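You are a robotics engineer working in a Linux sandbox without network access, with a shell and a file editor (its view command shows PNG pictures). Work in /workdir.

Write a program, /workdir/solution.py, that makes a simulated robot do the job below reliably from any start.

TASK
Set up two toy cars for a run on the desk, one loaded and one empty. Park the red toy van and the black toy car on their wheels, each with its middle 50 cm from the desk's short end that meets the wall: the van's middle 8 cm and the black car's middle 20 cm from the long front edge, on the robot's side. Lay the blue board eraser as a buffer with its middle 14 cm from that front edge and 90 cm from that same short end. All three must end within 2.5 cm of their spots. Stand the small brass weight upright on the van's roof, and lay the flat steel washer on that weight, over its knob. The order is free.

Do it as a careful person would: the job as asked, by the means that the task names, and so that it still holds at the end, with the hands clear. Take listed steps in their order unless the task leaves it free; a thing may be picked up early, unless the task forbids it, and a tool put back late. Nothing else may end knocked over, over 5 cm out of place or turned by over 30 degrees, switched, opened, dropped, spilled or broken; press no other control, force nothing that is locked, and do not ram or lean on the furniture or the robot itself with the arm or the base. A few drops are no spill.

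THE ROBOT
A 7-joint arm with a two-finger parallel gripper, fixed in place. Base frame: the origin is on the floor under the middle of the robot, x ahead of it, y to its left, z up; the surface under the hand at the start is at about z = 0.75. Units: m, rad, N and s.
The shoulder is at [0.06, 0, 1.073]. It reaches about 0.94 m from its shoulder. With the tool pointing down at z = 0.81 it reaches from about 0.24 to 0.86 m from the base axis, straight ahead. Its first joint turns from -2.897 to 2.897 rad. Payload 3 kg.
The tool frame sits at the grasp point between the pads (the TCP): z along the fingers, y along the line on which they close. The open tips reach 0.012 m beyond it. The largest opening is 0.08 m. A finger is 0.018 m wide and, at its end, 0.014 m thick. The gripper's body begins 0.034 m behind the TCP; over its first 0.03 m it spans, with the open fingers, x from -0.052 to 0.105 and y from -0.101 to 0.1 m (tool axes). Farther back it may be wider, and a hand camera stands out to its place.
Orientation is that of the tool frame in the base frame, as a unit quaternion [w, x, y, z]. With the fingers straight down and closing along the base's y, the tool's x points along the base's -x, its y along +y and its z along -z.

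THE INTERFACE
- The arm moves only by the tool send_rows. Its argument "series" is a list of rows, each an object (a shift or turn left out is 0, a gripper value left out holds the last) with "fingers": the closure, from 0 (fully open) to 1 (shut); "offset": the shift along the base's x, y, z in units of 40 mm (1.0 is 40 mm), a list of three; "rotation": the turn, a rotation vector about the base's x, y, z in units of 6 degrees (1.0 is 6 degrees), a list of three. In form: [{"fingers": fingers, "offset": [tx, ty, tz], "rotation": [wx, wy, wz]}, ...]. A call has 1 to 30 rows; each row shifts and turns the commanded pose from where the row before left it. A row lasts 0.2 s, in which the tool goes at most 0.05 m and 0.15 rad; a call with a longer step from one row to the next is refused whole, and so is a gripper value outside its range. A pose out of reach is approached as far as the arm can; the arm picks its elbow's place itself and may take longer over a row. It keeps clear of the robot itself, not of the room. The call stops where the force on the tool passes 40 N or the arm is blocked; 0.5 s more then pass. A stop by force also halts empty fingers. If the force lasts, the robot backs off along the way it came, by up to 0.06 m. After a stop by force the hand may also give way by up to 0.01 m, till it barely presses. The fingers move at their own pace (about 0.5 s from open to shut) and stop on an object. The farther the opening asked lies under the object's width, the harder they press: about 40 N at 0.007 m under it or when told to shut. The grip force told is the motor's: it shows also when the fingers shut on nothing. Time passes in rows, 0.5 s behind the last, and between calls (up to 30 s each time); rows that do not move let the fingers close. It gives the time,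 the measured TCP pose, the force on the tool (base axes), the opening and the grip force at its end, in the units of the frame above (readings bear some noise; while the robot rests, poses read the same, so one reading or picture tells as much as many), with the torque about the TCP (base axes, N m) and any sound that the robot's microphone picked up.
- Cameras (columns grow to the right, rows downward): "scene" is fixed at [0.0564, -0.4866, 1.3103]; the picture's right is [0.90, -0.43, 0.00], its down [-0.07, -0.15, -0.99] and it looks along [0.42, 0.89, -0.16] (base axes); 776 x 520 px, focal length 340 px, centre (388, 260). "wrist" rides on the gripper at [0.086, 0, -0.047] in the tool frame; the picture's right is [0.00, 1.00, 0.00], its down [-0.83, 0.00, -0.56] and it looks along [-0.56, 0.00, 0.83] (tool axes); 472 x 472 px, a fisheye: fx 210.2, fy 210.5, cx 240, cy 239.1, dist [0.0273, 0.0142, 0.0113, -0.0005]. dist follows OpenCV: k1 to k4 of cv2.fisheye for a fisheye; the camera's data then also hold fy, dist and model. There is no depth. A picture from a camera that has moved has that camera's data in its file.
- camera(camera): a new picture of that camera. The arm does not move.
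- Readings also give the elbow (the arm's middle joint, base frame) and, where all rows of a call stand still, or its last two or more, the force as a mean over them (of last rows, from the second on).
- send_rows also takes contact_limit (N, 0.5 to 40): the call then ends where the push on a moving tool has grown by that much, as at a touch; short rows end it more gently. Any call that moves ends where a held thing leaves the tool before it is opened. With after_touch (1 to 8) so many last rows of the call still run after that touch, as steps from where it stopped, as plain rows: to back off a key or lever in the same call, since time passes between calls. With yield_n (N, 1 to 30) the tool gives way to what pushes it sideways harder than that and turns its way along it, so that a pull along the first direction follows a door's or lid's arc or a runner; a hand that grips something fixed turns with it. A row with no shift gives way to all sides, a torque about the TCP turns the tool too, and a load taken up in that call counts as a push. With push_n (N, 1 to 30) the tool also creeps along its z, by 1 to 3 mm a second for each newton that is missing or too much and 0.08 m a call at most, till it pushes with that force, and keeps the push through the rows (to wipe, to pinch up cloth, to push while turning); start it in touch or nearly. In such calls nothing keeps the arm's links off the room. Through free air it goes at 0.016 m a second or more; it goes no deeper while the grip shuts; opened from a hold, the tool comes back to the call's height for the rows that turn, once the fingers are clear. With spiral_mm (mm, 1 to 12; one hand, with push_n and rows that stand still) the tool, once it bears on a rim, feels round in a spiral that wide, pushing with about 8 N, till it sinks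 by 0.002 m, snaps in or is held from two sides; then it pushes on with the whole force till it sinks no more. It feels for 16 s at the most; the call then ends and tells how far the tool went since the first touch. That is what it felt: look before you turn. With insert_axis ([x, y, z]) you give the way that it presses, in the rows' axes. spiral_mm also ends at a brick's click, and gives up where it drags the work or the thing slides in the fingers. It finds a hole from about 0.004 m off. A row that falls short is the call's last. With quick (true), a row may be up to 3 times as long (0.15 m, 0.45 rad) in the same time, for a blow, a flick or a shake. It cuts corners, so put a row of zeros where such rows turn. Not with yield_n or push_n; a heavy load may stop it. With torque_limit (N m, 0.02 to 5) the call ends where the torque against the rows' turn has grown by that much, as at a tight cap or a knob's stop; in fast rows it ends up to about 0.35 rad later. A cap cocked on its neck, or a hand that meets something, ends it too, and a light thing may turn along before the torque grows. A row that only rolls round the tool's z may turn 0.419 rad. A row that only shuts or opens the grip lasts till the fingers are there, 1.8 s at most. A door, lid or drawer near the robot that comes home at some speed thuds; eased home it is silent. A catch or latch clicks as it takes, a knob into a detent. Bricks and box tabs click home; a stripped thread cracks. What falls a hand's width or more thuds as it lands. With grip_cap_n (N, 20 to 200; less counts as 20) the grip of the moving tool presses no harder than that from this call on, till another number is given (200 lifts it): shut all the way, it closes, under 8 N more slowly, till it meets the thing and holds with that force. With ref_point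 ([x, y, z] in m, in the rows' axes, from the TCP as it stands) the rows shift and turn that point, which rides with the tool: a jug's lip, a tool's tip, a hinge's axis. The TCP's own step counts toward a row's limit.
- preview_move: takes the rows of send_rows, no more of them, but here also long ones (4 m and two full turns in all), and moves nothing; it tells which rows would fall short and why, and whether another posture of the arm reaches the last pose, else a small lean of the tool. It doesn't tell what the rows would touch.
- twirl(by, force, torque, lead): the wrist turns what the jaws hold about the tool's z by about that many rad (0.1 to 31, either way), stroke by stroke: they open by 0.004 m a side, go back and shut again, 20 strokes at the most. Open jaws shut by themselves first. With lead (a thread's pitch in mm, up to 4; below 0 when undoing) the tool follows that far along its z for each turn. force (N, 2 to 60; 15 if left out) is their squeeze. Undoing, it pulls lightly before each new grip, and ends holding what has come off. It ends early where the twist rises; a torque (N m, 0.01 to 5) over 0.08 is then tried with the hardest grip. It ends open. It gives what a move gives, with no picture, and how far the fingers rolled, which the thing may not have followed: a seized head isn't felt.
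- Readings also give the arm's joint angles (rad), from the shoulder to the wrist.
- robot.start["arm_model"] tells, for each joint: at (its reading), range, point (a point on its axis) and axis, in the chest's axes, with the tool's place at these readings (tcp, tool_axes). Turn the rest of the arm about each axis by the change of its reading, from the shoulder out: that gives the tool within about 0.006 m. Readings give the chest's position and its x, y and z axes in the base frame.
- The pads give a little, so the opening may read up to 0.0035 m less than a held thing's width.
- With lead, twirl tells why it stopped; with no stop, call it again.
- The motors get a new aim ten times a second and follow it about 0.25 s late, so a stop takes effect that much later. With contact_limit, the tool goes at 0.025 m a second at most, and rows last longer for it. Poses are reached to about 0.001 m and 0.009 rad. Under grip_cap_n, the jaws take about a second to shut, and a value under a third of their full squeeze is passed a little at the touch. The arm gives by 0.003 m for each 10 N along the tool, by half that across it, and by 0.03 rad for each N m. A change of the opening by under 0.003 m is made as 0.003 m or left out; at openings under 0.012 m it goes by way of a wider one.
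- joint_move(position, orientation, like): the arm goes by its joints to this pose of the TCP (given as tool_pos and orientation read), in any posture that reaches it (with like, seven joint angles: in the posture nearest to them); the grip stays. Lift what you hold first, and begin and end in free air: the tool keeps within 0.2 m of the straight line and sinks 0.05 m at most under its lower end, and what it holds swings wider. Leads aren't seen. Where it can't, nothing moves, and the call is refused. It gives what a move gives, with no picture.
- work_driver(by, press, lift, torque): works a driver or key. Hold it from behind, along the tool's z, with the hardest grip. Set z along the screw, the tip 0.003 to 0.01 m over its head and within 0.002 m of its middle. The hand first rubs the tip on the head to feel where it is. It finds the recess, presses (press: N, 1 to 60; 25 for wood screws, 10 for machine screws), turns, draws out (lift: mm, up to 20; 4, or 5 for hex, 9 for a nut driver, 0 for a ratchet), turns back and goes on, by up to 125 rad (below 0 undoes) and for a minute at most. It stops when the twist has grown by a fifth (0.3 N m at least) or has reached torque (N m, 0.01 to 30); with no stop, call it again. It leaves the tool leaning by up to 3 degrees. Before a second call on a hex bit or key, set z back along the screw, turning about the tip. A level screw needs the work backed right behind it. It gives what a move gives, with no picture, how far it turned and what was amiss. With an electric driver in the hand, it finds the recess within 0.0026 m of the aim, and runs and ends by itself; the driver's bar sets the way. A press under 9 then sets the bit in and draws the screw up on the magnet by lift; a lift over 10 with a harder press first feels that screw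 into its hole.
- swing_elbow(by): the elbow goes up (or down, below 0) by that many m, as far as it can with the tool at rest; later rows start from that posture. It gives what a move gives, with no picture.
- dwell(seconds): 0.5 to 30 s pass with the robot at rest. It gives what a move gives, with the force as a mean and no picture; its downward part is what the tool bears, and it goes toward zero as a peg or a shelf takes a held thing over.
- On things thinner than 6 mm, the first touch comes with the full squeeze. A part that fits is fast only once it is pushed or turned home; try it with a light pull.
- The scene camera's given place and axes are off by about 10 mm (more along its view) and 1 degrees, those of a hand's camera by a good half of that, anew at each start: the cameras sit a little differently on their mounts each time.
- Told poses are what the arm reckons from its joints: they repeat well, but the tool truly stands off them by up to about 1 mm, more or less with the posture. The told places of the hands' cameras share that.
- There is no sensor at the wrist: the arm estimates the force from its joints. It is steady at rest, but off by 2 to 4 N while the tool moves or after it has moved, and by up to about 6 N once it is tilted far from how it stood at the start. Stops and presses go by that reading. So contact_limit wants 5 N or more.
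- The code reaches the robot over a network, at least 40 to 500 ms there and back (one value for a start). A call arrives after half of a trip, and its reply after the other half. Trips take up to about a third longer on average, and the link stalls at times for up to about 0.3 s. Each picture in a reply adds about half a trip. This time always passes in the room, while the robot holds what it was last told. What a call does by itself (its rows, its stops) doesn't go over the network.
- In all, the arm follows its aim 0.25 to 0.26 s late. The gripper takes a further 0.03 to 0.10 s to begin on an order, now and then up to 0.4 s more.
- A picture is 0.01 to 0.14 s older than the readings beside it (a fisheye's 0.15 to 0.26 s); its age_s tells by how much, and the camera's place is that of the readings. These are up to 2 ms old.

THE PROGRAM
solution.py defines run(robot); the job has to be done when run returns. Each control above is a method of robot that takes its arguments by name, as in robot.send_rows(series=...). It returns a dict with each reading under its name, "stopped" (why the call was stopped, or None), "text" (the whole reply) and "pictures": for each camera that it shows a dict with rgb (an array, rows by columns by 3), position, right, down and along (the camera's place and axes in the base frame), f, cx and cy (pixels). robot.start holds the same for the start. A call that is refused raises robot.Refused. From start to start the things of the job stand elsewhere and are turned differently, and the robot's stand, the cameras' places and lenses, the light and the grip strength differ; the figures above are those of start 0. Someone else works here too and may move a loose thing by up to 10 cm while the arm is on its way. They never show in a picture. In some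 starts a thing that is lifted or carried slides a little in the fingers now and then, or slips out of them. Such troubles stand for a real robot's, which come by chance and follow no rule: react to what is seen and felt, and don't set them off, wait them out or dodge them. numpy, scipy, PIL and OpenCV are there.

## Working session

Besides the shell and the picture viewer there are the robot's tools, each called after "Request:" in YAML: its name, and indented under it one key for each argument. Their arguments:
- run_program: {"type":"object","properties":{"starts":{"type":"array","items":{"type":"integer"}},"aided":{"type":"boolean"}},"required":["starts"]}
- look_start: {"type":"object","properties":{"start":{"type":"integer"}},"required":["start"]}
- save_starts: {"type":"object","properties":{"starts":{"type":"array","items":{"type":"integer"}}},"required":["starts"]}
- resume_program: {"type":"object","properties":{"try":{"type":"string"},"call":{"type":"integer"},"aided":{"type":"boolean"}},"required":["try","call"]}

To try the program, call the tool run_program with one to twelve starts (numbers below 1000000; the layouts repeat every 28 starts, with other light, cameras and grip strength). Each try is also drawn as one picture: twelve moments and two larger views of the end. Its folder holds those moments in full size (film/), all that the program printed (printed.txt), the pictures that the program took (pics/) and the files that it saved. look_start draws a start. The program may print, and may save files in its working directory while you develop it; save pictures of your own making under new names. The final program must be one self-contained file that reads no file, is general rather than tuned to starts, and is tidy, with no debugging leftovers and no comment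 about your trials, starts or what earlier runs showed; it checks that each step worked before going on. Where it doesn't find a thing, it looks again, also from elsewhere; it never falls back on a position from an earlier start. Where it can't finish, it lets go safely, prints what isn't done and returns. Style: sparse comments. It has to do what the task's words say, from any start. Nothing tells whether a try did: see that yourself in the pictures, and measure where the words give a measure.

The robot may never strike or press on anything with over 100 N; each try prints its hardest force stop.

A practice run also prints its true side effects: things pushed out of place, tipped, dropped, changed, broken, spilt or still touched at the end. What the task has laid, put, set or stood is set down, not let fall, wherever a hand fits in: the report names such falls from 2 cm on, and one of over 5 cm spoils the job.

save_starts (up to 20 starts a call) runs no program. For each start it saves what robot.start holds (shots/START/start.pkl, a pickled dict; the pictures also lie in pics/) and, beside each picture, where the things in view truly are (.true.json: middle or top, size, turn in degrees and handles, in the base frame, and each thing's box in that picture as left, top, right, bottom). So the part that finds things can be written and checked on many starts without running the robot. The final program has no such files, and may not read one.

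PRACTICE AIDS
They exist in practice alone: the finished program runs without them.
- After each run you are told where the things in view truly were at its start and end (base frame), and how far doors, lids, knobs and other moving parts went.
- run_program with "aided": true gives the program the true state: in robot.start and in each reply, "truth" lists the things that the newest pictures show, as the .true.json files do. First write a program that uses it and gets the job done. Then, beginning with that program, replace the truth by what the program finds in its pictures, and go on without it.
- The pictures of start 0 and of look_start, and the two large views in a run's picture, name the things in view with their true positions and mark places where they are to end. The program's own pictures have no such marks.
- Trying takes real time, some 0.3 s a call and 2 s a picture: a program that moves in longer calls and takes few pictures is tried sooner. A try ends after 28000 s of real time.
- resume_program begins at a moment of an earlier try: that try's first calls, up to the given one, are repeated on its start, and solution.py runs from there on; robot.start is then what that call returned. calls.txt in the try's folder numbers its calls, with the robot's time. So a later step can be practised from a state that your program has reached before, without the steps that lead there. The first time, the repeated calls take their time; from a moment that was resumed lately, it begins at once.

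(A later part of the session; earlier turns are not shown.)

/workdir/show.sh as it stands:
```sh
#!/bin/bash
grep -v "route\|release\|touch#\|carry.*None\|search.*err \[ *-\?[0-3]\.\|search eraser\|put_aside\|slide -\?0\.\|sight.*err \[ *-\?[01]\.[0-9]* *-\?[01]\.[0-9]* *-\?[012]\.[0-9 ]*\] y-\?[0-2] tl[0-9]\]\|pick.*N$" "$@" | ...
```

```bash
cd /workdir && cat src/a_view.py src/b_desk.py src/c_spot.py
```

```text
import itertools

import cv2
import numpy as np
from scipy import ndimage
from scipy.optimize import least_squares, minimize
from scipy.sparse import csr_matrix
from scipy.sparse.csgraph import dijkstra
from scipy.spatial.transform import Rotation

TOP = 0.75
TIP = 0.012
LENS = np.array([0.0857, 0.0, -0.0467])


def heading(deg):
    return np.array([np.cos(np.radians(deg)), np.sin(np.radians(deg))])


def bearing(vec):
    return float(np.degrees(np.arctan2(vec[1], vec[0])))


def wrap(deg, about=0.0, period=360.0):
    return (deg - about + period / 2) % period - period / 2 + about


def attitude(yaw, tilt=0.0):
    """Tool axes: the camera looks toward `yaw`, and `tilt` leans the hand that way."""
    return Rotation.from_euler("ZY", [yaw, tilt], degrees=True).as_matrix() @ np.diag([-1.0, 1.0, -1.0])


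def from_quaternion(q):
    return Rotation.from_quat([q[1], q[2], q[3], q[0]]).as_matrix()


def corners(xs, ys, zs):
    return np.array(list(itertools.product(xs, ys, zs)), float)


def lifted(xy, z):
    xy = np.asarray(xy, float)
    return np.concatenate([xy, np.broadcast_to(z, xy.shape[:-1])[..., None]], -1)


def blur(image, sigma):
    return cv2.GaussianBlur(image, (0, 0), sigma)


def ramp(x, zero, one):
    return np.clip((x - zero) / (one - zero), 0, 1)


def grid(centre, half_x, half_y, step, yaw=0.0):
    """Points of a level raster; columns run along `yaw`."""
    nx, ny = round(half_x / step), round(half_y / step)
    a, b = np.meshgrid(np.arange(-nx, nx + 1) * step, np.arange(-ny, ny + 1) * step)
    return np.asarray(centre[:2]) + a[..., None] * heading(yaw) + b[..., None] * heading(yaw + 90)


class View:
    """A wrist picture. `mount` is the shared correction of the camera's place and turn."""

    def __init__(self, picture, reading, mount, shift):
        self.rgb = blur(picture["rgb"].astype(np.float32), 0.6)
        self.focal = np.array([picture["f"], picture["fy"]])
        self.centre = np.array([picture["cx"], picture["cy"]])
        self.dist = np.asarray(picture["dist"], float)
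        axes = np.array([picture["right"], picture["down"], picture["along"]]).T
        self.told_axes = Rotation.from_matrix(axes).as_matrix()
        self.told_place = picture["position"] + shift
        self.mount = mount
        self.tcp = np.array(reading["tool_pos"])
        self.tool = from_quaternion(reading["orientation"])
        self.opening = reading["gripper_width"]
        self.clear = self.find_clear()
        self.classify()

    def pose(self, mount=None):
        mount = self.mount if mount is None else mount
        return (self.told_place + self.told_axes @ mount[:3],
                self.told_axes @ Rotation.from_rotvec(mount[3:]).as_matrix())

    def distort(self, angle):
        return angle * (1 + angle ** 2 * np.polyval(self.dist[::-1], angle ** 2))

    def project(self, points):
        place, axes = self.pose()
        d = (points - place) @ axes
        r = np.maximum(np.hypot(d[..., 0], d[..., 1]), 1e-9)
        scale = self.distort(np.arctan2(r, d[..., 2])) / r
        return (self.centre + self.focal * d[..., :2] * scale[..., None]).astype(np.float32)

    def rays(self, pixels):
        d = (pixels - self.centre) / self.focal
        r = np.maximum(np.linalg.norm(d, axis=-1), 1e-9)
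        angles = np.linspace(0, 1.6, 800)
        angle = np.interp(r, self.distort(angles), angles)
        return lifted(d * (np.sin(angle) / r)[..., None], np.cos(angle))

    def land(self, rays, z=TOP, mount=None):
        place, axes = self.pose(mount)
        d = rays @ axes.T
        return place[:2] + d[..., :2] * ((z - place[2]) / np.minimum(d[..., 2], -1e-3))[..., None]

    def sample(self, image, points):
        px = self.project(points)
        return cv2.remap(image, px[..., 0], px[..., 1], cv2.INTER_LINEAR)

    def shows(self, thing):
        """What share of the thing lies in plain view."""
        return self.sample(self.clear, thing.points()[None]).mean()

    def find_clear(self):
        """1 where the picture shows the room, 0 on the hand and outside the lens's circle."""
        rows, cols = self.rgb.shape[:2]
        mask = np.zeros((rows, cols), np.uint8)
        cv2.circle(mask, tuple(int(c) for c in self.centre), int(1.12 * self.focal[0]), 1, -1)
        mask[:3] = mask[:, :3] = mask[:, -3:] = 0
        pad = 0.002 if self.mount.any() else 0.009
        for side in (-1, 1):
            inner = self.opening / 2 - pad
            finger = np.vstack([
                corners([-0.009 - pad, 0.009 + pad], side * (inner + np.array([0, 0.015 + 2 * pad])), [TIP + pad, -0.008]),
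                corners([-0.011 - pad, 0.011 + pad], side * (inner + np.array([0, 0.030 + 2 * pad])), [-0.022, -0.036])])
            outline = cv2.convexHull(self.project(self.tcp + finger @ self.tool.T))
            cv2.fillConvexPoly(mask, outline.astype(np.int32), 0)
        edge = corners([0.022], np.linspace(-0.11, 0.11, 23), [-0.034 + pad])
        line = self.project(self.tcp + edge @ self.tool.T)
        cv2.fillPoly(mask, [np.vstack([line, [cols, line[-1, 1]], [cols, rows], [0, rows], [0, line[0, 1]]]).astype(np.int32)], 0)
        return mask.astype(np.float32)

    def classify(self):
        """Colours are taken relative to the desk's wood, which evens out light and colour cast."""
        log = np.log(self.rgb + 8)
        red, blue = log[..., 0] - log[..., 1], log[..., 1] - log[..., 2]
        usable = (self.clear > 0) & (self.rgb.max(-1) < 250) & (self.rgb[..., 0] > 90)
        woody = usable & (red > 0.08) & (red < 0.42) & (blue > 0.08) & (blue < 0.45)
        wood = np.median(log[woody], 0) if woody.sum() > 500 else np.log([208.0, 170.0, 136.0])
        self.log = log
        self.light = log[..., 1] - wood[1]
        self.red = red - (wood[0] - wood[1])
        self.yellow = blue - (wood[1] - wood[2])
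        self.warmth = ((self.rgb[..., 0] - self.rgb[..., 2]) / (np.exp(wood[0]) - np.exp(wood[2]))).astype(np.float32)
        self.plain = (ramp(np.abs(self.red - 0.0), 0.3, 0.2) * ramp(np.abs(self.yellow), 0.4, 0.3)
                      * ramp(self.light, -0.7, -0.5)).astype(np.float32)


def grain(view, points, step):
    """The fine pattern of the desk's top in a raster, and where it can be trusted."""
    ok = view.sample(view.clear * view.plain, lifted(points, TOP)) > 0.9
    place = view.pose()[0]
    ok &= np.linalg.norm(points - place[:2], axis=-1) < 1.3 * (place[2] - TOP)
    ok = cv2.erode(ok.astype(np.uint8), np.ones((7, 7), np.uint8)) > 0
    grey = view.sample(view.log.mean(-1), lifted(points, TOP))
    fine = blur(grey, 0.0008 / step) - blur(grey, 0.0035 / step)
    return fine / np.sqrt(blur(fine * fine, 0.012 / step) + 1e-5), ok


def match_patches(a, b, size, search):
    """Pixel pairs that show the same wood, each with the sharpness of its match."""
    (fine_a, ok_a), (fine_b, ok_b) = a, b
    whole = cv2.erode((ok_a & ok_b).astype(np.uint8), np.ones((2 * size + 1,) * 2, np.uint8))
    far = size + search
    found = []
    for r, c in np.argwhere(whole[far:-far:size, far:-far:size]) * size + far:
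        score = cv2.matchTemplate(fine_b[r - far:r + far + 1, c - far:c + far + 1],
                                  fine_a[r - size:r + size + 1, c - size:c + size + 1], cv2.TM_CCOEFF_NORMED)
        _, best, _, (i, j) = cv2.minMaxLoc(score)
        if best < 0.4 or min(i, j) == 0 or max(i, j) == 2 * search:
            continue
        s = score[j - 1:j + 2, i - 1:i + 2]
        cross = (s[0, 2] + s[2, 0] - s[0, 0] - s[2, 2]) / 4
        curve = np.array([[2 * s[1, 1] - s[1, 0] - s[1, 2], cross], [cross, 2 * s[1, 1] - s[0, 1] - s[2, 1]]])
        values, vectors = np.linalg.eigh(curve)
        if values[0] > 1e-4:
            shift = np.linalg.solve(curve, [(s[1, 2] - s[1, 0]) / 2, (s[2, 1] - s[0, 1]) / 2])
            weight = vectors * np.sqrt(values / values[1]) @ vectors.T * best
            found.append(([c, r], [c + i - search, r + j - search] + np.clip(shift, -1, 1), weight))
    return found


def calibrate(views, points, step, on_top):
    """Find how the camera sits on its mount from the wood seen with the hand turned different ways."""
    mount = views[0].mount
    spread = np.array([0.006] * 3 + [0.012] * 3)
    origin, along, across = points[0, 0], points[0, 1] - points[0, 0], points[1, 0] - points[0, 0]
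    for size, search, scale in ((24, 26, 0.003), (18, 8, 0.001), (14, 3, 0.0004), (14, 3, 0.0003)):
        rasters = [(fine, ok & on_top) for fine, ok in (grain(v, points, step) for v in views)]
        pairs = []
        for i, j in itertools.combinations(range(len(views)), 2):
            found = match_patches(rasters[i], rasters[j], size, search)
            if found:
                at_i, at_j, weight = (np.array(x) for x in zip(*found))
                rays = [views[k].rays(views[k].project(lifted(origin + at[:, :1] * along + at[:, 1:] * across, TOP)))
                        for k, at in ((i, at_i), (j, at_j))]
                pairs.append((views[i], views[j], *rays, weight @ np.array([along, across]) / step))

        def misfit(m):
            gaps = [np.einsum("nij,nj->ni", w, a.land(ra, TOP, m) - b.land(rb, TOP, m)).ravel()
                    for a, b, ra, rb, w in pairs]
            return np.concatenate(gaps + [m / spread * scale])

        mount[:] = least_squares(misfit, mount, loss="cauchy", f_scale=scale, x_scale=spread).x
class Desk:
    """Desk coordinates: u from the end at the wall, v from the front edge."""

    def __init__(self, corner, yaw):
        self.corner, self.yaw = np.asarray(corner, float), yaw
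        self.axes = np.array([heading(yaw), heading(yaw + 90)])

    def point(self, u, v):
        return self.corner + np.array([u, v]) @ self.axes

    def coords(self, xy):
        return (np.asarray(xy)[..., :2] - self.corner) @ self.axes.T


def warmth_map(views, points, z):
    total, weight = 0, 0
    for view in views:
        place = view.pose()[0]
        slant = np.linalg.norm(points - place[:2], axis=-1) / (place[2] - z)
        w = (view.sample(view.clear, lifted(points, z)) > 0.99) * (slant < 2) / (0.3 + slant ** 2) ** 2
        total = total + w * np.clip(view.sample(view.warmth, lifted(points, z)), 0, 1.3)
        weight = weight + w
    return np.where(weight > 0, total / np.maximum(weight, 1e-9), np.nan)


def rise(warmth, width, least):
    """For each row of a raster, how much more like wood the rows after it are than those before."""
    step = ndimage.correlate1d(warmth, np.r_[-np.ones(width), 0, np.ones(width)] / width, axis=0, cval=np.nan, mode="constant")
    seen = np.isfinite(step).sum(1)
    return np.nansum(step, 1) / np.maximum(seen, least)


def find_front_edge(views, near=None):
    """The desk's long edge as (direction along it, distance from the base axis, strength)."""
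    step = 0.004 if near is None else 0.001
    yaws = np.arange(-150, -20, 1.5) if near is None else near[0] + np.arange(-2.4, 2.5, 0.15)
    middle, half = (0.45, 0.32) if near is None else (near[1], 0.04)
    best = (0, 0, -1)
    for yaw in yaws:
        points = grid(middle * heading(yaw + 90), 0.6, 0.01, 0.01, yaw)[1] + \
            np.arange(-half, half, step)[:, None, None] * heading(yaw + 90)
        score = rise(warmth_map(views, points, TOP - 0.011), 4, 50)
        if score.max() > best[2]:
            best = (float(yaw), middle - half + step * score.argmax(), float(score.max()))
    return best


def find_end(views, yaw, distance):
    """The desk's end on the robot's left as (place along the front edge, strength)."""
    places = np.arange(-1.0, -0.1, 0.002)
    across = np.arange(0.03, 0.26, 0.005)
    points = places[:, None, None] * heading(yaw) + (distance + across)[None, :, None] * heading(yaw + 90)
    warmth = warmth_map(views, points, TOP - 0.006)
    score = np.minimum(rise(warmth, 3, 30), rise(warmth, 25, 30) + 0.2)
    return float(places[score.argmax()]), float(score.max())
VAN, CAR, ERASER, WEIGHT, WASHER = "red van", "black car", "eraser", "brass weight", "washer"
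SIZE = {VAN: (0.076, 0.030, 0.024), CAR: (0.076, 0.030, 0.020), ERASER: (0.110, 0.045, 0.028),
        WEIGHT: (0.016, 0.016, 0.0167), WASHER: (0.024, 0.024, 0.0025)}
ROUND = (WEIGHT, WASHER)


def likeness(view, name):
    """For each pixel, how well its colour suits the thing."""
    if name == VAN:
        return ramp(view.red, 0.2, 0.55)
    if name == ERASER:
        return ramp(view.red, -0.35, -0.6) * ramp(view.yellow, -0.25, -0.45)
    if name == WEIGHT:
        return ramp(view.yellow - 1.5 * np.clip(view.red, -0.2, 0.5), 0.0, 0.45) * ramp(view.warmth, 0.3, 0.6)
    grey = ramp(view.warmth, 0.75, 0.2)
    if name == WASHER:
        return grey
    tinted = np.maximum(ramp(view.yellow, -0.42, -0.58), ramp(view.red, 0.3, 0.6))
    return grey * (0.3 + 0.7 * ramp(view.light, -0.3, -0.8)) * (1 - tinted)


def fuse(views, images, points, z, most=1.6):
    """The images laid on a level raster, steep sights counting most; NaN where none sees it."""
    total, weight = 0, 0
    for view, image in zip(views, images):
        place = view.pose()[0]
        slant = np.linalg.norm(points - place[:2], axis=-1) / (place[2] - z)
        value, clear = np.moveaxis(view.sample(np.dstack([image, view.clear]).astype(np.float32), lifted(points, z)), -1, 0)
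        w = (clear > 0.99) * (slant < most) / (0.5 + slant ** 2) ** 2
        total, weight = total + w * value, weight + w
    return np.where(weight > 0, total / np.maximum(weight, 1e-9), np.nan).astype(np.float32)


def average(image, region):
    return cv2.filter2D(image, -1, (region / region.sum()).astype(np.float32), borderType=cv2.BORDER_REPLICATE)


def match_block(image, step, length, width, yaw):
    a, b = np.moveaxis(grid([0, 0], 0.07, 0.07, step, -yaw), -1, 0)
    inside = (np.abs(a) < length / 2 - 0.002) & (np.abs(b) < width / 2 - 0.002)
    halves = [average(image, inside & (a * s >= 0)) for s in (-1, 1)]
    sides = [average(image, (np.abs(a) < length / 2) & (np.abs(b * s - width / 2 - 0.007) < 0.004)) for s in (-1, 1)]
    ends = average(image, (np.abs(np.abs(a) - length / 2 - 0.007) < 0.004) & (np.abs(b) < width / 2))
    return (np.minimum(*halves) + sum(halves)) / 3 - 0.5 * np.maximum(*sides) - 0.25 * sum(sides) - 0.5 * ends


def match_round(image, step, name):
    a, b = np.moveaxis(grid([0, 0], 0.022, 0.022, step), -1, 0)
    r = np.hypot(a, b)
    sectors = [a * x + b * y > 0.7 * r for x, y in map(heading, range(0, 360, 45))]
    if name == WEIGHT:
        around = np.sort([average(image, s & (r > 0.012) & (r < 0.02)) for s in sectors], 0)
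        return average(image, r < 0.0075) - 0.7 * around[-1] - 0.7 * around[-3]
    ring = np.array([average(image, s & (r > 0.0075) & (r < 0.011)) for s in sectors])
    around = np.array([average(image, s & (r > 0.0135) & (r < 0.017)) for s in sectors])
    return np.minimum(ring.min(0) - average(image, r < 0.005), np.sort(ring - around, 0)[2])


def sprawling(mask, step):
    """Where the mask belongs to a patch much too long for the weight, such as a measuring tape."""
    labels, _ = ndimage.label(ndimage.binary_dilation(mask, iterations=round(0.004 / step)))
    lengths = [step * np.hypot(*labels[box].shape) for box in ndimage.find_objects(labels)]
    return np.r_[0, lengths][labels] > 0.07


def spot(name, views, points, allowed, floor=TOP):
    """The likeliest place for the thing on a raster."""
    along = points[0, 1] - points[0, 0]
    step = np.linalg.norm(along)
    level = floor + (0.85 if name in (ERASER, WASHER) else 0.55) * SIZE[name][2]
    image = fuse(views, [likeness(v, name) for v in views], points, level)
    seen = cv2.erode(np.isfinite(image).astype(np.uint8), np.ones((9, 9), np.uint8)) > 0
    image = np.nan_to_num(image)
    if name == WEIGHT:
        seen &= ~sprawling(image > 0.6, step)
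    if name in ROUND:
        yaws, scores = [0], match_round(image, step, name)[None]
    else:
        yaws = np.arange(0, 180, 7.5)
        scores = np.array([match_block(image, step, *SIZE[name][:2], yaw) for yaw in yaws])
    best = np.where(allowed & seen, scores.max(0), -1)
    row, col = np.unravel_index(best.argmax(), best.shape)
    yaw = yaws[scores[:, row, col].argmax()] + bearing(along)
    return Thing(name, [*points[row, col], floor + SIZE[name][2] / 2], yaw, score=float(best[row, col]))
```

```bash
cd /workdir && cat src/d_fit.py; cat devhook.py exp_base.py exp_1.py
```

```text
def disc(radius, z):
    return lifted(radius * heading(np.arange(0, 360, 12)).T, z)


def slab(length, width, radius, z, shift=0.0):
    core = np.array([length / 2 - radius, width / 2 - radius])
    rim = heading(np.arange(0.1, 360, 14.99)).T
    sides = corners(np.linspace(-core[0], core[0], 9), [-width / 2, width / 2], [0])[:, :2]
    ends = corners([-length / 2, length / 2], np.linspace(-core[1], core[1], 5), [0])[:, :2]
    return lifted(np.vstack([np.sign(rim) * core + radius * rim, sides, ends]) + [shift, 0], z)


# Convex parts about each thing's middle; -1 marks a hole.
SHAPE = {
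    VAN: [(1, np.vstack([slab(0.073, 0.0255, 0.007, -0.009), slab(0.0755, 0.029, 0.007, -0.0037),
                         slab(0.036, 0.018, 0.003, 0.0115, -0.0135)]))],
    CAR: [(1, np.vstack([slab(0.074, 0.0273, 0.006, -0.007), slab(0.071, 0.0273, 0.006, 0.004),
                         slab(0.020, 0.020, 0.003, 0.0095)]))],
    ERASER: [(1, np.vstack([slab(0.109, 0.044, 0.002, -0.014), slab(0.109, 0.043, 0.006, 0.010)]))],
    WEIGHT: [(1, np.vstack([disc(0.0076, -0.0083), disc(0.0076, 0.002), disc(0.003, 0.0035)])),
             (1, np.vstack([disc(0.0035, 0.005), disc(0.0052, 0.0067), disc(0.0035, 0.0084)]))],
    WASHER: [(1, np.vstack([disc(0.0119, -0.00125), disc(0.0119, 0.00125)])), (-1, disc(0.0062, 0.0006))],
}


class Thing:
    """A thing's pose: its middle, then yaw, pitch and roll in degrees."""

    def __init__(self, name, place, yaw=0.0, pitch=0.0, roll=0.0, score=0.0):
        self.name, self.score = name, score
        self.place = np.array(place, float)
        self.yaw, self.pitch, self.roll = yaw, pitch, roll
        self.axes = Rotation.from_euler("ZYX", [yaw, pitch, roll], degrees=True).as_matrix()
        self.xy = self.place[:2]
        self.lean = float(np.degrees(np.arccos(np.clip(self.axes[2, 2], -1, 1))))
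        self.aloft = bool(self.place[2] > TOP + 0.02)

    def parts(self):
        return [(sign, self.place + points @ self.axes.T) for sign, points in SHAPE[self.name]]

    def points(self):
        return np.vstack([points for _, points in self.parts()])

    def distance(self, other):
        return np.linalg.norm(self.xy - other.xy)

    def is_near(self, other):
        """The same place, as far as a search by colour can tell; glare or a load may hide one end."""
        across = abs((self.xy - other.xy) @ heading(other.yaw + 90))
        return across < 0.015 and self.distance(other) < max(0.015, SIZE[self.name][0] / 3)


def standing(name, xy, yaw=0.0, floor=TOP):
    return Thing(name, [*xy, floor + SIZE[name][2] / 2], yaw)


def best_of(things):
    return max(things, key=lambda thing: thing.score)


def silhouette(view, name):
    """High on the thing and low on what lies around it."""
    if name == WEIGHT:
        return likeness(view, name)
    if name == WASHER:
        return ramp(-view.red - view.yellow, -0.15, 0.5)
    return np.maximum(ramp(0.5 * np.abs(view.red) - view.yellow, 0.05, 0.4), ramp(view.light, -0.5, -1.0))


def outline(view, points):
    """Evenly spaced pixels on a convex part's outline, their outward directions and the outline's length."""
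    hull = cv2.convexHull(view.project(points))[:, 0]
    hull = np.vstack([hull, hull[:1]])
    run = np.r_[0, np.cumsum(np.linalg.norm(np.diff(hull, axis=0), axis=1))]
    marks = np.linspace(0, run[-1], 64, endpoint=False)
    line = np.stack([np.interp(marks, run, hull[:, k]) for k in (0, 1)], 1)
    tangent = np.roll(line, -1, 0) - np.roll(line, 1, 0)
    return line, tangent[:, ::-1] * [1, -1] / np.maximum(np.linalg.norm(tangent, axis=1), 1e-6)[:, None], run[-1]


def outline_contrast(view, image, thing, swell=0.0):
    """How sharply the picture changes across the thing's outline."""
    parts = [(sign, *outline(view, points)) for sign, points in thing.parts()]
    total = weight = 0
    for sign, line, outward, length in parts:
        shown = np.full(len(line), length)
        for _, other, normals, _ in parts:
            if other is not line and sign > 0:
                shown *= ramp((line @ normals.T - (other * normals).sum(1)).max(1), -1.0, 1.0)
        px = line + (np.array([-4, -2, -1, 1, 2, 4]) + sign * swell)[:, None, None] * outward
        values = ndimage.map_coordinates(image, [px[..., 1], px[..., 0]], order=1, cval=np.nan)
        total += sign * shown @ np.nan_to_num(np.array([1, 2, 3, -3, -2, -1]) / 6 @ values)
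        weight += shown.sum()
    return total / weight


def fit(guess, views, free):
    """Move the guess till its outline lies on the pictures' edges; `free` picks from x, y, z, yaw, pitch, roll."""
    images = [np.where(v.clear > 0, silhouette(v, guess.name), np.nan) for v in views]
    start = np.r_[guess.place, guess.yaw, guess.pitch, guess.roll]
    units = np.diag([0.001, 0.001, 0.001, 3.0, 4.0, 4.0])[list(free)]

    def posed(x, score=0.0):
        state = start + x[:-1] @ units
        return Thing(guess.name, state[:3], *state[3:], score)

    def cost(x):
        thing = posed(x)
        return 0.01 * x[-1] ** 2 - np.mean([outline_contrast(v, image, thing, x[-1]) for v, image in zip(views, images)])

    seeds = [np.r_[a, b, np.zeros(len(free) - 1)] for a in range(-6, 7, 2) for b in range(-6, 7, 2)]
    x = min(seeds, key=cost)
    for size in (1.5, 0.7):
        simplex = np.vstack([x, x + size * np.eye(len(x))])
        best = minimize(cost, x, method="Nelder-Mead", options=dict(initial_simplex=simplex, xatol=0.03, fatol=1e-4))
        x = best.x
    return posed(x, -best.fun)


def mean_over(name, views, thing, xs, ys, z):
    """How well a patch, given in the thing's own axes, has the colour of `name`."""
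    points = thing.place + corners(xs, ys, [z])[None] @ thing.axes.T
    return float(np.mean([v.sample(likeness(v, name), points) for v in views]))


def shows_brass(views, thing, z):
    return mean_over(WEIGHT, views, thing, [-0.002, 0.002], [-0.002, 0.002], z) > 0.5


def facing(van, views):
    """The same van with its yaw toward its bonnet: the windscreen is neither red nor brass."""
    ahead, behind = (sum(mean_over(name, views, van, s * np.linspace(0.005, 0.013, 5), [-0.005, 0, 0.005], 0.009)
                         for name in (VAN, WEIGHT)) for s in (1, -1))
    return van if ahead < behind else fit(standing(VAN, van.xy, van.yaw + 180), views, (0, 1, 3))


def is_over(block, xy, margin=0.0):
    return bool(block) and all(np.abs((xy - block.xy) @ block.axes[:2, :2]) < np.array(SIZE[block.name][:2]) / 2 + margin)


def measure(guess, views, van):
    """The pose that best explains close pictures of a thing near the guess."""
    name, xy = guess.name, guess.xy
    if name == WASHER:
        poses = [fit(standing(name, xy), views[:1], (0, 1))]
        if len(views) > 1:
            leans = ((0, 0), (25, 0), (-25, 0), (0, 25), (0, -25))
            free = best_of(fit(Thing(name, [*xy, TOP + z], 0, *lean), views, (0, 1, 2, 4, 5))
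                           for z in (0.005, 0.022, 0.036) for lean in leans)
            poses = [free] if free.place[2] > TOP + 0.004 else poses
    elif name == WEIGHT:
        floor = TOP + SIZE[VAN][2] * is_over(van, xy)
        upright = fit(standing(name, xy, 0, floor), views, (0, 1))
        lying = best_of(fit(Thing(name, [*xy, floor + 0.008], turn, 90), views, (0, 1, 3)) for turn in range(0, 360, 45))
        # A circle suits a lying weight fairly well, too.
        poses = [lying if lying.score > 0.8 * upright.score else upright]
    else:
        poses = [fit(standing(name, xy + shift * heading(guess.yaw), guess.yaw + turn), views, (0, 1, 3))
                 for shift in np.linspace(-0.25, 0.25, 5) * SIZE[name][0] for turn in (-6, 0, 6)]
    return facing(best_of(poses), views) if name == VAN else best_of(poses)


import sys as _sys, pickle as _pickle, traceback as _tb, time as _time
_real_run = run
_NAMES = {'red van':'red toy van','black car':'black toy car','eraser':'board eraser','brass weight':'twenty gram weight','washer':'washer'}
class _Spy:
    def __init__(s, robot):
        s._r = robot; s.start = robot.start; s.Refused = robot.Refused; s.log = []; s.T = {}; s.last = robot.start; s.n = 0; s.job = None; s.maxf = 0
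        for t in robot.start.get('truth', []): s.T[t['name']] = t
    def __getattr__(s, k):
        f = getattr(s._r, k)
        def g(**kw):
            r = f(**kw); s.n += 1
            for t in r.get('truth', []): s.T[t['name']] = t
            if k == 'camera':
                st = [x.name for x in _tb.extract_stack() if x.name in _TR]
                a = s.job.arm
                s.log.append(dict(tag='/'.join(st[-3:]), pic=r['pictures']['wrist'], truth=r.get('truth', []), all=dict(s.T), pos=s.last['tool_pos'], quat=s.last['orientation'], w=s.last['gripper_width'], yaw=a.yaw, tilt=a.tilt, call=s.n, t=s.last['time_s']))
            elif 'tool_pos' in r:
                s.last = r
                if r['stopped'] and 'as much as was asked' not in r['stopped']: print('      stop#%d' % s.n, r['stopped'][:90], r['tool_pos'], r['wrist_force'], r['gripper_width'])
                elif r['stopped']: print('      touch#%d' % s.n, [x.name for x in _tb.extract_stack() if x.name in _TR][-1:], 'z%.1f' % ((r['tool_pos'][2] - TOP) * 1000), r['wrist_force'])
                if 'out of reach' in r['text'] and k == 'send_rows': print('      REACH#%d' % s.n, r['tool_pos'], r['joint angles'])
                for key in r:
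                    if 'sound' in key or 'hear' in key: print('      SOUND#%d' % s.n, r[key])
            return r
        return g
_TR = 'learn_desk survey find examine sight pick carry set_down release put_aside park load_van crown_weight let_go right recheck glance'.split()
def _fmt(x):
    if isinstance(x, Thing):
        s = '%s(%.4f %.4f %.4f y%.0f l%.0f s%.2f)' % (x.name, *x.place, x.yaw, x.lean, x.score)
        T = _spy.T.get(_NAMES[x.name])
        if T: s += '[err %s y%.0f tl%d]' % (np.round((x.place - T['centre']) * 1000, 1), wrap(x.yaw - T['yaw']) * (x.name not in ROUND), T['tilt'])
        return s
    if isinstance(x, np.ndarray): return np.array2string(x, precision=4, suppress_small=True) if x.size < 7 else ''
    if isinstance(x, (list, tuple)): return '' if len(x) and isinstance(x[0], View) else '(' + ' '.join(map(_fmt, x[:3])) + ')'
    if isinstance(x, View): return ''
    if isinstance(x, Hold): return x.name
    return '%.4g' % x if isinstance(x, float) else str(x)
def _trace(k):
    f = getattr(Job, k)
    def g(self, *a, **kw):
        _spy.job = self; n = _spy.n
        try: r = f(self, *a, **kw)
        except Exception as e:
            print('  #%d-%d %s %s RAISED %r' % (n, _spy.n, k, _fmt(a[0]) if a else '', e)); raise
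        r2 = r
        if isinstance(r, Hold): r2 = r.middle
        if k == 'is_still' and r or k == 'search' and r and len(a) > 2 and np.linalg.norm(r.xy - a[2]) < 0.015: return r
        print('  #%d-%d t%.0f p%d %s %s -> %s | %s w%.4f' % (n, _spy.n, _spy.last['time_s'], len(_spy.log), k, (a[0].name if isinstance(a[0], (Thing, Hold)) else _fmt(a[0])) if a else '', _fmt(r2), _fmt(self.arm.pose) if k in ('pick', 'carry', 'release') else '', self.arm.opening), '%.0fN' % self.arm.reading['finger_force'] if k in ('pick', 'carry') else '')
        return r
    setattr(Job, k, g)
for _k in 'learn_desk search find sight pick carry release put_aside is_still'.split():
    if hasattr(Job, _k): _trace(_k)
_seat = Hold.slide
def _s2(self, view):
    r = _seat(self, view); T = _spy.T.get('washer'); print('      slide %.1f mid' % (r * 1000), np.round(self.middle * 1000, 1), T and np.round((T['centre'] - view.tcp) @ view.tool * 1000, 1)); return r
Hold.slide = _s2
_lg = Job.let_go
def _l2(self):
    if _sys.exc_info()[0] not in (None, Mishap): print(_tb.format_exc())
    _lg(self)
Job.let_go = _l2
_wk = Job.work
def _w2(self):
    try: _wk(self)
    except Exception: print('  ' + _tb.format_exc().replace('\n', '\n  ')); raise
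Job.work = _w2
_route = Room.route
def _r2(self, *a):
    W = _route(self, *a); uv = self.desk.coords(W[:, :2]); w = W - [0, 0, a[2][2], 0, 0]
    if 'in_the_way' in [x.name for x in _tb.extract_stack()]: return W
    print('      route', ' '.join('(%.2f %.2f h%.0f y%.0f)' % (*uv[i], w[i, 2] * 1000, w[i, 3]) for i in np.linspace(0, len(w) - 1, 7).astype(int)), 'maxlift %.0f n%d' % (w[:, 2].max() * 1000, (w[:, 2] > CARRY + 0.004).sum())); return W
Room.route = _r2
def run(robot):
    global _spy
    _spy = _Spy(robot); o = _sys.stdout; _sys.stdout = open('out.txt', 'w'); t = _time.process_time()
    try: _real_run(_spy)
    except Exception: print(_tb.format_exc())
    finally:
        j = _spy.job
        _sys.stdout.close(); _sys.stdout = o
        if j is not None and j.desk is not None:
            _pickle.dump(dict(log=_spy.log, mount=j.arm.mount, shift=np.median(j.arm.shifts[:12], 0), desk=(j.desk.corner, j.desk.yaw), fixed=j.room and j.room.fixed), open('dev.pkl', 'wb'))
        L = open('out.txt').read().splitlines()
        print(' / '.join(l for l in L if not l.startswith(' '))[-300:], 't%.0f calls %d pics %d cpu %.0f' % (_spy.last['time_s'], _spy.n, len(_spy.log), _time.process_time() - t))


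import pickle as _pk
def _job(robot, name):
    r = robot.send_rows(series=[{}]); robot.start = r
    job = Job(robot); robot.job = job
    D = _pk.load(open('/workdir/runs/%s/dev.pkl' % name, 'rb'))
    job.arm.mount[:] = D['mount']; job.arm.shifts = [D['shift']] * 12
    job.desk = Desk(*D['desk'])
    room = job.room = Room.__new__(Room); room.desk = job.desk
    room.points = grid(job.desk.point(0.76, 0.28), 0.76, 0.44, CELL, job.desk.yaw)
    room.origin = job.desk.coords(room.points[0, 0]); room.u, room.v = np.moveaxis(job.desk.coords(room.points), -1, 0); room.fixed = D['fixed']
    for u in (0.5, 0.9): job.overlook(job.desk.point(u, 0.14), job.desk.yaw + 90)
    _sync(job); return job
def _sync(job):
    for n in ORDER:
        T = _spy.T[_NAMES[n]]; job.things[n] = Thing(n, T['centre'], T['yaw'] * (n not in ROUND))
def _state(job, tag):
    job.let_go(); job.overlook(job.desk.point(0.55, 0.14), job.desk.yaw + 90); s = tag
    for n in ORDER:
        T = _spy.T[_NAMES[n]]; s += ' %s(%.3f %.3f z%.0f t%d)' % (n[:3], *job.desk.coords(T['centre']), (T['centre'][2] - TOP) * 1000, T['tilt'])
    print('  ##', s, 't%.0f' % _spy.last['time_s'])
def _unload(job, name):
    for _ in range(3):
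        try:
            t = job.examine(name)
            if t.aloft: job.put_aside(job.pick(t))
            job.examine(name); job.done.discard(name); return
        except Mishap: job.let_go()
def m_lie(job, rng):
    arm = job.arm
    _unload(job, WASHER); _unload(job, WEIGHT)
    t = job.examine(WEIGHT); g = job.grasps
    job.grasps = lambda th, ignore=None: [o for o in g(th) if o[0][4] < -10]
    try: hold = job.pick(t)
    finally: del job.grasps
    yaw = rng.choice([0, 45, 90, 135, -45]) + job.desk.yaw + 45; xy = job.desk.point(rng.uniform(0.65, 0.78), rng.uniform(0.09, 0.16))
    pose = hold.pose(xy, TOP, yaw, 52.0); pose[2] = max(pose[2], TOP + tip_depth(52) + 0.001)
    job.carry(hold, np.r_[pose[:4], arm.tilt]); arm.move(pose + [0, 0, 0.012, 0, 0], step=0.02); job.note(hold.below(arm.pose)); job.set_down(hold, pose)
def m_drop(job, rng, name, r):
    arm = job.arm
    _unload(job, WASHER)
    if name == WEIGHT: _unload(job, WEIGHT)
    else: job.examine(WEIGHT)
    hold = job.pick(job.examine(name)); pose = job.destination(hold, arm.pose)
    job.carry(hold, pose)
    arm.move(arm.pose + np.r_[r * heading(job.desk.yaw + (rng.uniform(60, 120) if r > 0.004 else rng.uniform(0, 360))), 0, 0, 0], step=0.005); job.note(hold.below(arm.pose))
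    arm.grip(0.04); job.let_go(); job.done.discard(WEIGHT)
def m_van(job, rng):
    hold = job.pick(job.examine(VAN)); pose = job.arm.pose + np.r_[job.desk.axes.T @ [rng.uniform(-0.06, 0.06), rng.uniform(0.02, 0.04)], 0, rng.uniform(-30, 30), 0]
    old = dict(job.things)
    job.carry(hold, pose); job.set_down(hold, pose); job.things = old; job.done = set(ORDER) - {ERASER}; job.handled = None
def _series(robot, name, messes):
    job = _job(robot, name); rng = np.random.default_rng(); job.work(); _state(job, 'START')
    for f, *a in messes:
        try: f(job, rng, *a)
        except Mishap as e: print('  ## mess failed', e)
        _state(job, 'MESS %s %s' % (f.__name__, a))
        if job.handled: job.attempt(job.check, job.handled); job.handled = None
        job.work(); _state(job, 'FIXED' if len(job.done) == 5 else 'LEFT %s' % (set(ORDER) - job.done))
        if len(job.done) < 5: break
def run(robot):
    _series(robot, '013_start5', [(m_drop, WASHER, 0.002), (m_drop, WASHER, 0.0025), (m_drop, WASHER, 0.004), (m_drop, WASHER, 0.005), (m_drop, WASHER, 0.014), (m_drop, WEIGHT, 0.006), (m_drop, WEIGHT, 0.010), (m_drop, WEIGHT, 0.016), (m_lie,)])
```

```bash
cd /workdir && grep -n "" runs/020_start5/out.txt | sed -n '1,400p' | grep -n "has moved\|##" | head -40; ./show.sh runs/020_start5/out.txt | tail -60; cat dev.py | head -80
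```

```text
11:11:  ## START red(0.500 0.081 z14 t0) era(0.900 0.139 z14 t0) bla(0.502 0.203 z12 t0) bra(0.486 0.079 z32 t6) was(0.485 0.078 z35 t7) t808
26:26:  ## MESS m_drop ['washer', 0.002] red(0.503 0.080 z14 t0) era(0.900 0.139 z14 t0) bla(0.502 0.203 z12 t0) bra(0.490 0.077 z32 t6) was(0.479 0.118 z1 t180) t918
43:43:  ## FIXED red(0.502 0.081 z14 t0) era(0.900 0.139 z14 t0) bla(0.502 0.203 z12 t0) bra(0.490 0.078 z32 t6) was(0.489 0.077 z35 t174) t1070
58:58:  ## MESS m_drop ['washer', 0.0025] red(0.501 0.081 z14 t0) era(0.900 0.139 z14 t0) bla(0.502 0.203 z12 t0) bra(0.489 0.077 z32 t6) was(0.474 0.118 z1 t0) t1178
75:75:  ## FIXED red(0.500 0.080 z14 t0) era(0.900 0.139 z14 t0) bla(0.502 0.203 z12 t0) bra(0.488 0.077 z32 t6) was(0.487 0.077 z35 t7) t1332
90:90:  ## MESS m_drop ['washer', 0.004] red(0.530 0.080 z14 t0) era(0.900 0.139 z14 t0) bla(0.502 0.203 z12 t0) bra(0.517 0.078 z32 t6) was(0.452 0.066 z1 t180) t1444
92:92:  #377-377 sight washer(0.2041 0.4551 0.7512 y-45 l0 s0.89)[err [0.1 0.1 0.2] y0 tl180] RAISED Mishap('the red van has moved')
93:93:washer: the red van has moved
126:126:  ## FIXED red(0.500 0.081 z14 t0) era(0.900 0.139 z14 t0) bla(0.502 0.203 z12 t0) bra(0.487 0.078 z31 t6) was(0.486 0.077 z35 t173) t1694
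141:141:  ## MESS m_drop ['washer', 0.005] red(0.503 0.080 z14 t0) era(0.900 0.139 z14 t0) bla(0.502 0.203 z12 t0) bra(0.491 0.075 z31 t6) was(0.468 0.108 z1 t0) t1803
164:164:  ## FIXED red(0.504 0.081 z14 t0) era(0.900 0.139 z14 t0) bla(0.502 0.203 z12 t0) bra(0.493 0.081 z32 t6) was(0.490 0.079 z35 t10) t2042
179:179:  ## MESS m_drop ['washer', 0.014] red(0.501 0.081 z14 t0) era(0.900 0.139 z14 t0) bla(0.502 0.203 z12 t0) bra(0.489 0.080 z32 t6) was(0.496 0.109 z1 t0) t2154
181:181:  #707-707 sight washer(0.2635 0.4531 0.7512 y-45 l0 s0.80)[err [-1.5 -0.9  0.2] y-0 tl0] RAISED Mishap('the red van has moved')
182:182:washer: the red van has moved
185:185:  #728-728 sight washer(0.2635 0.4531 0.7512 y-45 l0 s0.79)[err [-1.5 -0.9  0.2] y-0 tl0] RAISED Mishap('the red van has moved')
186:186:washer: the red van has moved
197:197:  #767-767 sight washer(0.2395 0.4394 0.7512 y2 l0 s0.00)[err [-61.5 -30.6   0.2] y-0 tl0] RAISED Mishap('the red van has moved')
198:198:washer: the red van has moved
202:202:  #784-784 sight washer(0.2395 0.4394 0.7512 y2 l0 s0.00)[err [-61.5 -30.6   0.2] y-0 tl0] RAISED Mishap('the red van has moved')
203:203:washer: the red van has moved
206:206:  #798-798 sight washer(0.2395 0.4394 0.7512 y2 l0 s0.00)[err [-61.5 -30.6   0.2] y-0 tl0] RAISED Mishap('the red van has moved')
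207:207:washer: the red van has moved
210:210:  #812-812 sight washer(0.2395 0.4394 0.7512 y2 l0 s0.00)[err [-61.5 -30.6   0.2] y-0 tl0] RAISED Mishap('the red van has moved')
211:211:washer: the red van has moved
214:214:  #826-826 sight washer(0.2395 0.4394 0.7512 y2 l0 s0.00)[err [-61.5 -30.6   0.2] y-0 tl0] RAISED Mishap('the red van has moved')
215:215:washer: the red van has moved
218:218:  #840-840 sight washer(0.2395 0.4394 0.7512 y2 l0 s0.00)[err [-61.5 -30.6   0.2] y-0 tl0] RAISED Mishap('the red van has moved')
219:219:washer: the red van has moved
222:222:  #854-854 sight washer(0.2395 0.4394 0.7512 y2 l0 s0.00)[err [-61.5 -30.6   0.2] y-0 tl0] RAISED Mishap('the red van has moved')
223:223:washer: the red van has moved
226:226:  #868-868 sight washer(0.2395 0.4394 0.7512 y2 l0 s0.00)[err [-61.5 -30.6   0.2] y-0 tl0] RAISED Mishap('the red van has moved')
227:227:washer: the red van has moved
230:230:  #882-882 sight washer(0.2395 0.4394 0.7512 y2 l0 s0.00)[err [-61.5 -30.6   0.2] y-0 tl0] RAISED Mishap('the red van has moved')
231:231:washer: the red van has moved
235:235:  ## LEFT {'red van', 'washer'} red(0.502 0.080 z14 t0) era(0.900 0.139 z14 t0) bla(0.502 0.203 z12 t0) bra(0.490 0.080 z32 t6) was(0.510 0.145 z1 t0) t2567
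  #160-164 t998 p34 sight washer -> washer(0.2374 0.4375 0.7864 y0 l5 s0.55)[err [-0.6  0.5  1.4] y0 tl174]
  #182-186 t1054 p40 sight washer -> washer(0.2373 0.4375 0.7863 y0 l6 s0.56)[err [-0.7  0.5  1.3] y0 tl174]
  ## FIXED red(0.502 0.081 z14 t0) era(0.900 0.139 z14 t0) bla(0.502 0.203 z12 t0) bra(0.490 0.078 z32 t6) was(0.489 0.077 z35 t174) t1070
  #196-200 t1087 p44 sight washer -> washer(0.2373 0.4374 0.7863 y0 l5 s0.55)[err [-0.7  0.4  1.3] y0 tl174]
  #217-217 t1133 p45 sight washer -> washer(0.2335 0.5460 0.7512 y0 l0 s0.47)[err [-0.5 -0.   0.2] y0 tl180]
  #223-223 t1142 p47 sight washer -> washer(0.2334 0.5460 0.7512 y0 l0 s0.47)[err [-0.6  0.   0.2] y0 tl180]
  ## MESS m_drop ['washer', 0.0025] red(0.501 0.081 z14 t0) era(0.900 0.139 z14 t0) bla(0.502 0.203 z12 t0) bra(0.489 0.077 z32 t6) was(0.474 0.118 z1 t0) t1178
  ## FIXED red(0.500 0.080 z14 t0) era(0.900 0.139 z14 t0) bla(0.502 0.203 z12 t0) bra(0.488 0.077 z32 t6) was(0.487 0.077 z35 t7) t1332
  ## MESS m_drop ['washer', 0.004] red(0.530 0.080 z14 t0) era(0.900 0.139 z14 t0) bla(0.502 0.203 z12 t0) bra(0.517 0.078 z32 t6) was(0.452 0.066 z1 t180) t1444
  #377-377 sight washer(0.2041 0.4551 0.7512 y-45 l0 s0.89)[err [0.1 0.1 0.2] y0 tl180] RAISED Mishap('the red van has moved')
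washer: the red van has moved
  #390-390 t1476 p77 sight washer -> washer(0.2033 0.4549 0.7512 y0 l0 s0.50)[err [-0.7 -0.1  0.2] y0 tl180]
  #408-408 t1513 p78 sight washer -> washer(0.1628 0.5314 0.7512 y0 l0 s0.48)[err [-1.2  0.4  0.2] y0 tl180]
  #441-441 t1578 p85 sight washer -> washer(0.1629 0.5314 0.7512 y0 l0 s0.47)[err [-1.1  0.4  0.2] y0 tl180]
      slide -1.0 mid [ 0. -0. 11.] [-0.3 -0.1 11. ]
  #464-468 t1634 p89 sight washer -> washer(0.2349 0.4384 0.7861 y0 l10 s0.56)[err [-1.1 -0.6  1.1] y0 tl173]
  #482-486 t1679 p95 sight washer -> washer(0.2348 0.4387 0.7862 y0 l10 s0.55)[err [-1.2 -0.3  1.2] y0 tl173]
  ## FIXED red(0.500 0.081 z14 t0) era(0.900 0.139 z14 t0) bla(0.502 0.203 z12 t0) bra(0.487 0.078 z31 t6) was(0.486 0.077 z35 t173) t1694
  #496-500 t1710 p99 sight washer -> washer(0.2347 0.4388 0.7864 y0 l10 s0.55)[err [-1.3 -0.2  1.4] y0 tl173]
  #517-517 t1757 p100 sight washer -> washer(0.2333 0.5593 0.7512 y0 l0 s0.48)[err [-0.7  0.3 -0.8] y0 tl177]
  #523-523 t1766 p102 sight washer -> washer(0.2334 0.5590 0.7512 y0 l0 s0.47)[err [-0.6 -0.  -0.8] y0 tl177]
  ## MESS m_drop ['washer', 0.005] red(0.503 0.080 z14 t0) era(0.900 0.139 z14 t0) bla(0.502 0.203 z12 t0) bra(0.491 0.075 z31 t6) was(0.468 0.108 z1 t0) t1803
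  #616-621 t1968 p117 sight washer -> washer(0.2396 0.4372 0.7860 y0 l11 s0.53)[err [-0.4  0.2  1. ] y-0 tl10]
  #639-644 t2027 p123 sight washer -> washer(0.2397 0.4372 0.7861 y0 l12 s0.54)[err [-0.3  0.2  1.1] y-0 tl10]
  ## FIXED red(0.504 0.081 z14 t0) era(0.900 0.139 z14 t0) bla(0.502 0.203 z12 t0) bra(0.493 0.081 z32 t6) was(0.490 0.079 z35 t10) t2042
  #654-658 t2059 p127 sight washer -> washer(0.2397 0.4373 0.7863 y0 l11 s0.53)[err [-0.3  0.3  1.3] y-0 tl10]
  ## MESS m_drop ['washer', 0.014] red(0.501 0.081 z14 t0) era(0.900 0.139 z14 t0) bla(0.502 0.203 z12 t0) bra(0.489 0.080 z32 t6) was(0.496 0.109 z1 t0) t2154
washer: the red van has moved
washer: the red van has moved
      stop#760 stopped in row 6: the held thing left the tool; the commanded pose is now the measured one [0.2392, 0.4391, 0.809] [-0.2, 3.3, 1.2] 0.0084
  #758-760 carry washer RAISED Mishap('it slipped from the fingers')
washer: it slipped from the fingers
  #767-767 t2277 p145 search washer -> None
  #767-767 sight washer(0.2395 0.4394 0.7512 y2 l0 s0.00)[err [-61.5 -30.6   0.2] y-0 tl0] RAISED Mishap('the red van has moved')
washer: the red van has moved
  #784-784 t2313 p150 search washer -> None
  #784-784 sight washer(0.2395 0.4394 0.7512 y2 l0 s0.00)[err [-61.5 -30.6   0.2] y-0 tl0] RAISED Mishap('the red van has moved')
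washer: the red van has moved
  #798-798 t2344 p154 search washer -> None
  #798-798 sight washer(0.2395 0.4394 0.7512 y2 l0 s0.00)[err [-61.5 -30.6   0.2] y-0 tl0] RAISED Mishap('the red van has moved')
washer: the red van has moved
  #812-812 t2376 p158 search washer -> None
  #812-812 sight washer(0.2395 0.4394 0.7512 y2 l0 s0.00)[err [-61.5 -30.6   0.2] y-0 tl0] RAISED Mishap('the red van has moved')
washer: the red van has moved
  #826-826 t2407 p162 search washer -> None
  #826-826 sight washer(0.2395 0.4394 0.7512 y2 l0 s0.00)[err [-61.5 -30.6   0.2] y-0 tl0] RAISED Mishap('the red van has moved')
washer: the red van has moved
  #840-840 t2439 p166 search washer -> None
  #840-840 sight washer(0.2395 0.4394 0.7512 y2 l0 s0.00)[err [-61.5 -30.6   0.2] y-0 tl0] RAISED Mishap('the red van has moved')
washer: the red van has moved
  #854-854 t2470 p170 search washer -> None
  #854-854 sight washer(0.2395 0.4394 0.7512 y2 l0 s0.00)[err [-61.5 -30.6   0.2] y-0 tl0] RAISED Mishap('the red van has moved')
washer: the red van has moved
  #868-868 t2502 p174 search washer -> None
  #868-868 sight washer(0.2395 0.4394 0.7512 y2 l0 s0.00)[err [-61.5 -30.6   0.2] y-0 tl0] RAISED Mishap('the red van has moved')
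washer: the red van has moved
  #882-882 t2533 p178 search washer -> None
  #882-882 sight washer(0.2395 0.4394 0.7512 y2 l0 s0.00)[err [-61.5 -30.6   0.2] y-0 tl0] RAISED Mishap('the red van has moved')
washer: the red van has moved
  ## LEFT {'red van', 'washer'} red(0.502 0.080 z14 t0) era(0.900 0.139 z14 t0) bla(0.502 0.203 z12 t0) bra(0.490 0.080 z32 t6) was(0.510 0.145 z1 t0) t2567
import pickle,cv2,numpy as np,glob
def load(r): return pickle.load(open(glob.glob(f'runs/{r}*/log.pkl')[0],'rb'))
def proj(p,X):
    d=(np.asarray(X,float)-p['position'])@np.array([p['right'],p['down'],p['along']]).T
    r=np.hypot(d[...,0],d[...,1]);t=np.arctan2(r,d[...,2]);k=p['dist'];t2=t*t
    s=t*(1+t2*(k[0]+t2*(k[1]+t2*(k[2]+t2*k[3]))))/np.maximum(r,1e-9)
    return np.stack([p['cx']+p['f']*s*d[...,0],p['cy']+p['fy']*s*d[...,1]],-1)
def crop(im,c,h,n=300): return cv2.resize(cv2.getRectSubPix(np.ascontiguousarray(im[:,:,::-1]),(2*h,2*h),(float(c[0]),float(c[1]))),(n,n),interpolation=cv2.INTER_CUBIC)
def sheet(ims,k,f='tmp/w.png'):
    ims=list(ims)
    while len(ims)%k: ims.append(np.zeros_like(ims[0]))
    cv2.imwrite(f,np.vstack([np.hstack(ims[i:i+k]) for i in range(0,len(ims),k)]))
def deskframe(e):
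    D=e['all']['oak desk']; a=np.radians(D['yaw']);v=np.array([np.cos(a),np.sin(a)]);u=np.array([np.sin(a),-np.cos(a)])
    return np.array(D['centre'][:2])-v*D['size'][0]/2-u*D['size'][1]/2,u,v
def src(*names):
    g={}
    exec(''.join(open(f).read()+'\n\n' for f in sorted(glob.glob('src/*.py'))),g); return g
def mkview(S,e,m): return S['View'](e['pic'],dict(tool_pos=e['pos'],orientation=e['quat'],gripper_width=e['w']),m,e.get('shift',np.zeros(3)))
import os
def runs(pat='00[589]*'):
    for d in sorted(glob.glob('runs/'+pat)):
        r=os.path.basename(d); f=glob.glob(f'tmp/mount_{r}.pkl') or glob.glob(f'tmp/mount_{r[:3]}.pkl')
        if os.path.exists(d+'/log.pkl') and f:
            L=pickle.load(open(d+'/log.pkl','rb'))
            from scipy.spatial.transform import Rotation
            sh=np.median([e['pos']+Rotation.from_quat(np.roll(e['quat'],-1)).apply([0.0857,0,-0.0467])-e['pic']['position'] for e in L[:13]],0)
            for e in L: e['shift']=sh
            yield r,L,pickle.load(open(f[0],'rb'))
NAMES={'red van':'red toy van','black car':'black toy car','eraser':'board eraser','brass weight':'twenty gram weight','washer':'washer'}
np.set_printoptions(suppress=True,precision=2,linewidth=200)
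def overlay(S,v,things,h=None,n=300,cue=None):
    c=v.project(things[0].place)
    if h is None: h=int(max(np.abs(v.project(p)-c).max() for _,p in things[0].parts())*1.35)+3
    src=v.rgb if cue is None else np.dstack([cue*255]*3)
    im=crop(np.clip(src,0,255).astype(np.uint8),c,h,n)
    for t,col in zip(things,((0,255,0),(255,0,255),(255,255,0))):
        for _,p in t.parts():
            q=cv2.convexHull(v.project(p))[:,0]; q=((q-c+h-0.5+0.5)*n/(2*h)-0.5)
            for a,b in zip(q,np.roll(q,1,0)):
                for s in np.arange(0,1,8/max(8,np.linalg.norm(a-b))): cv2.circle(im,tuple(int(x) for x in a+(b-a)*s),1,col,-1)
    return im
def truthing(S,n,T): return S['standing'](n,T['centre'][:2],T['yaw'],T['foot_top_z'][0] if T['foot_top_z'][0]>0.76 else 0.75)
def devruns(pat):
    for d in sorted(glob.glob('runs/'+pat)):
        if os.path.exists(d+'/dev.pkl'):
            D=pickle.load(open(d+'/dev.pkl','rb'))
            for e in D['log']: e['shift']=D['shift']
            yield os.path.basename(d),D
def heat(H,K=2):
    im=cv2.applyColorMap(np.clip(H/0.2*255,0,255).astype(np.uint8),cv2.COLORMAP_JET); im[H<0]=255
    return cv2.resize(im,None,fx=K,fy=K,interpolation=cv2.INTER_NEAREST)[::-1].copy()
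def surveys(pat='0*'):
    for r,L,m in runs('009*'):
        c,u,v=deskframe(L[0]); yield r,[e for e in L if e['tag']=='survey'],m,c
    for r,D in devruns(pat): yield r,[e for e in D['log'] if e['tag'].startswith('learn')],D['mount'],D['desk'][0]
```

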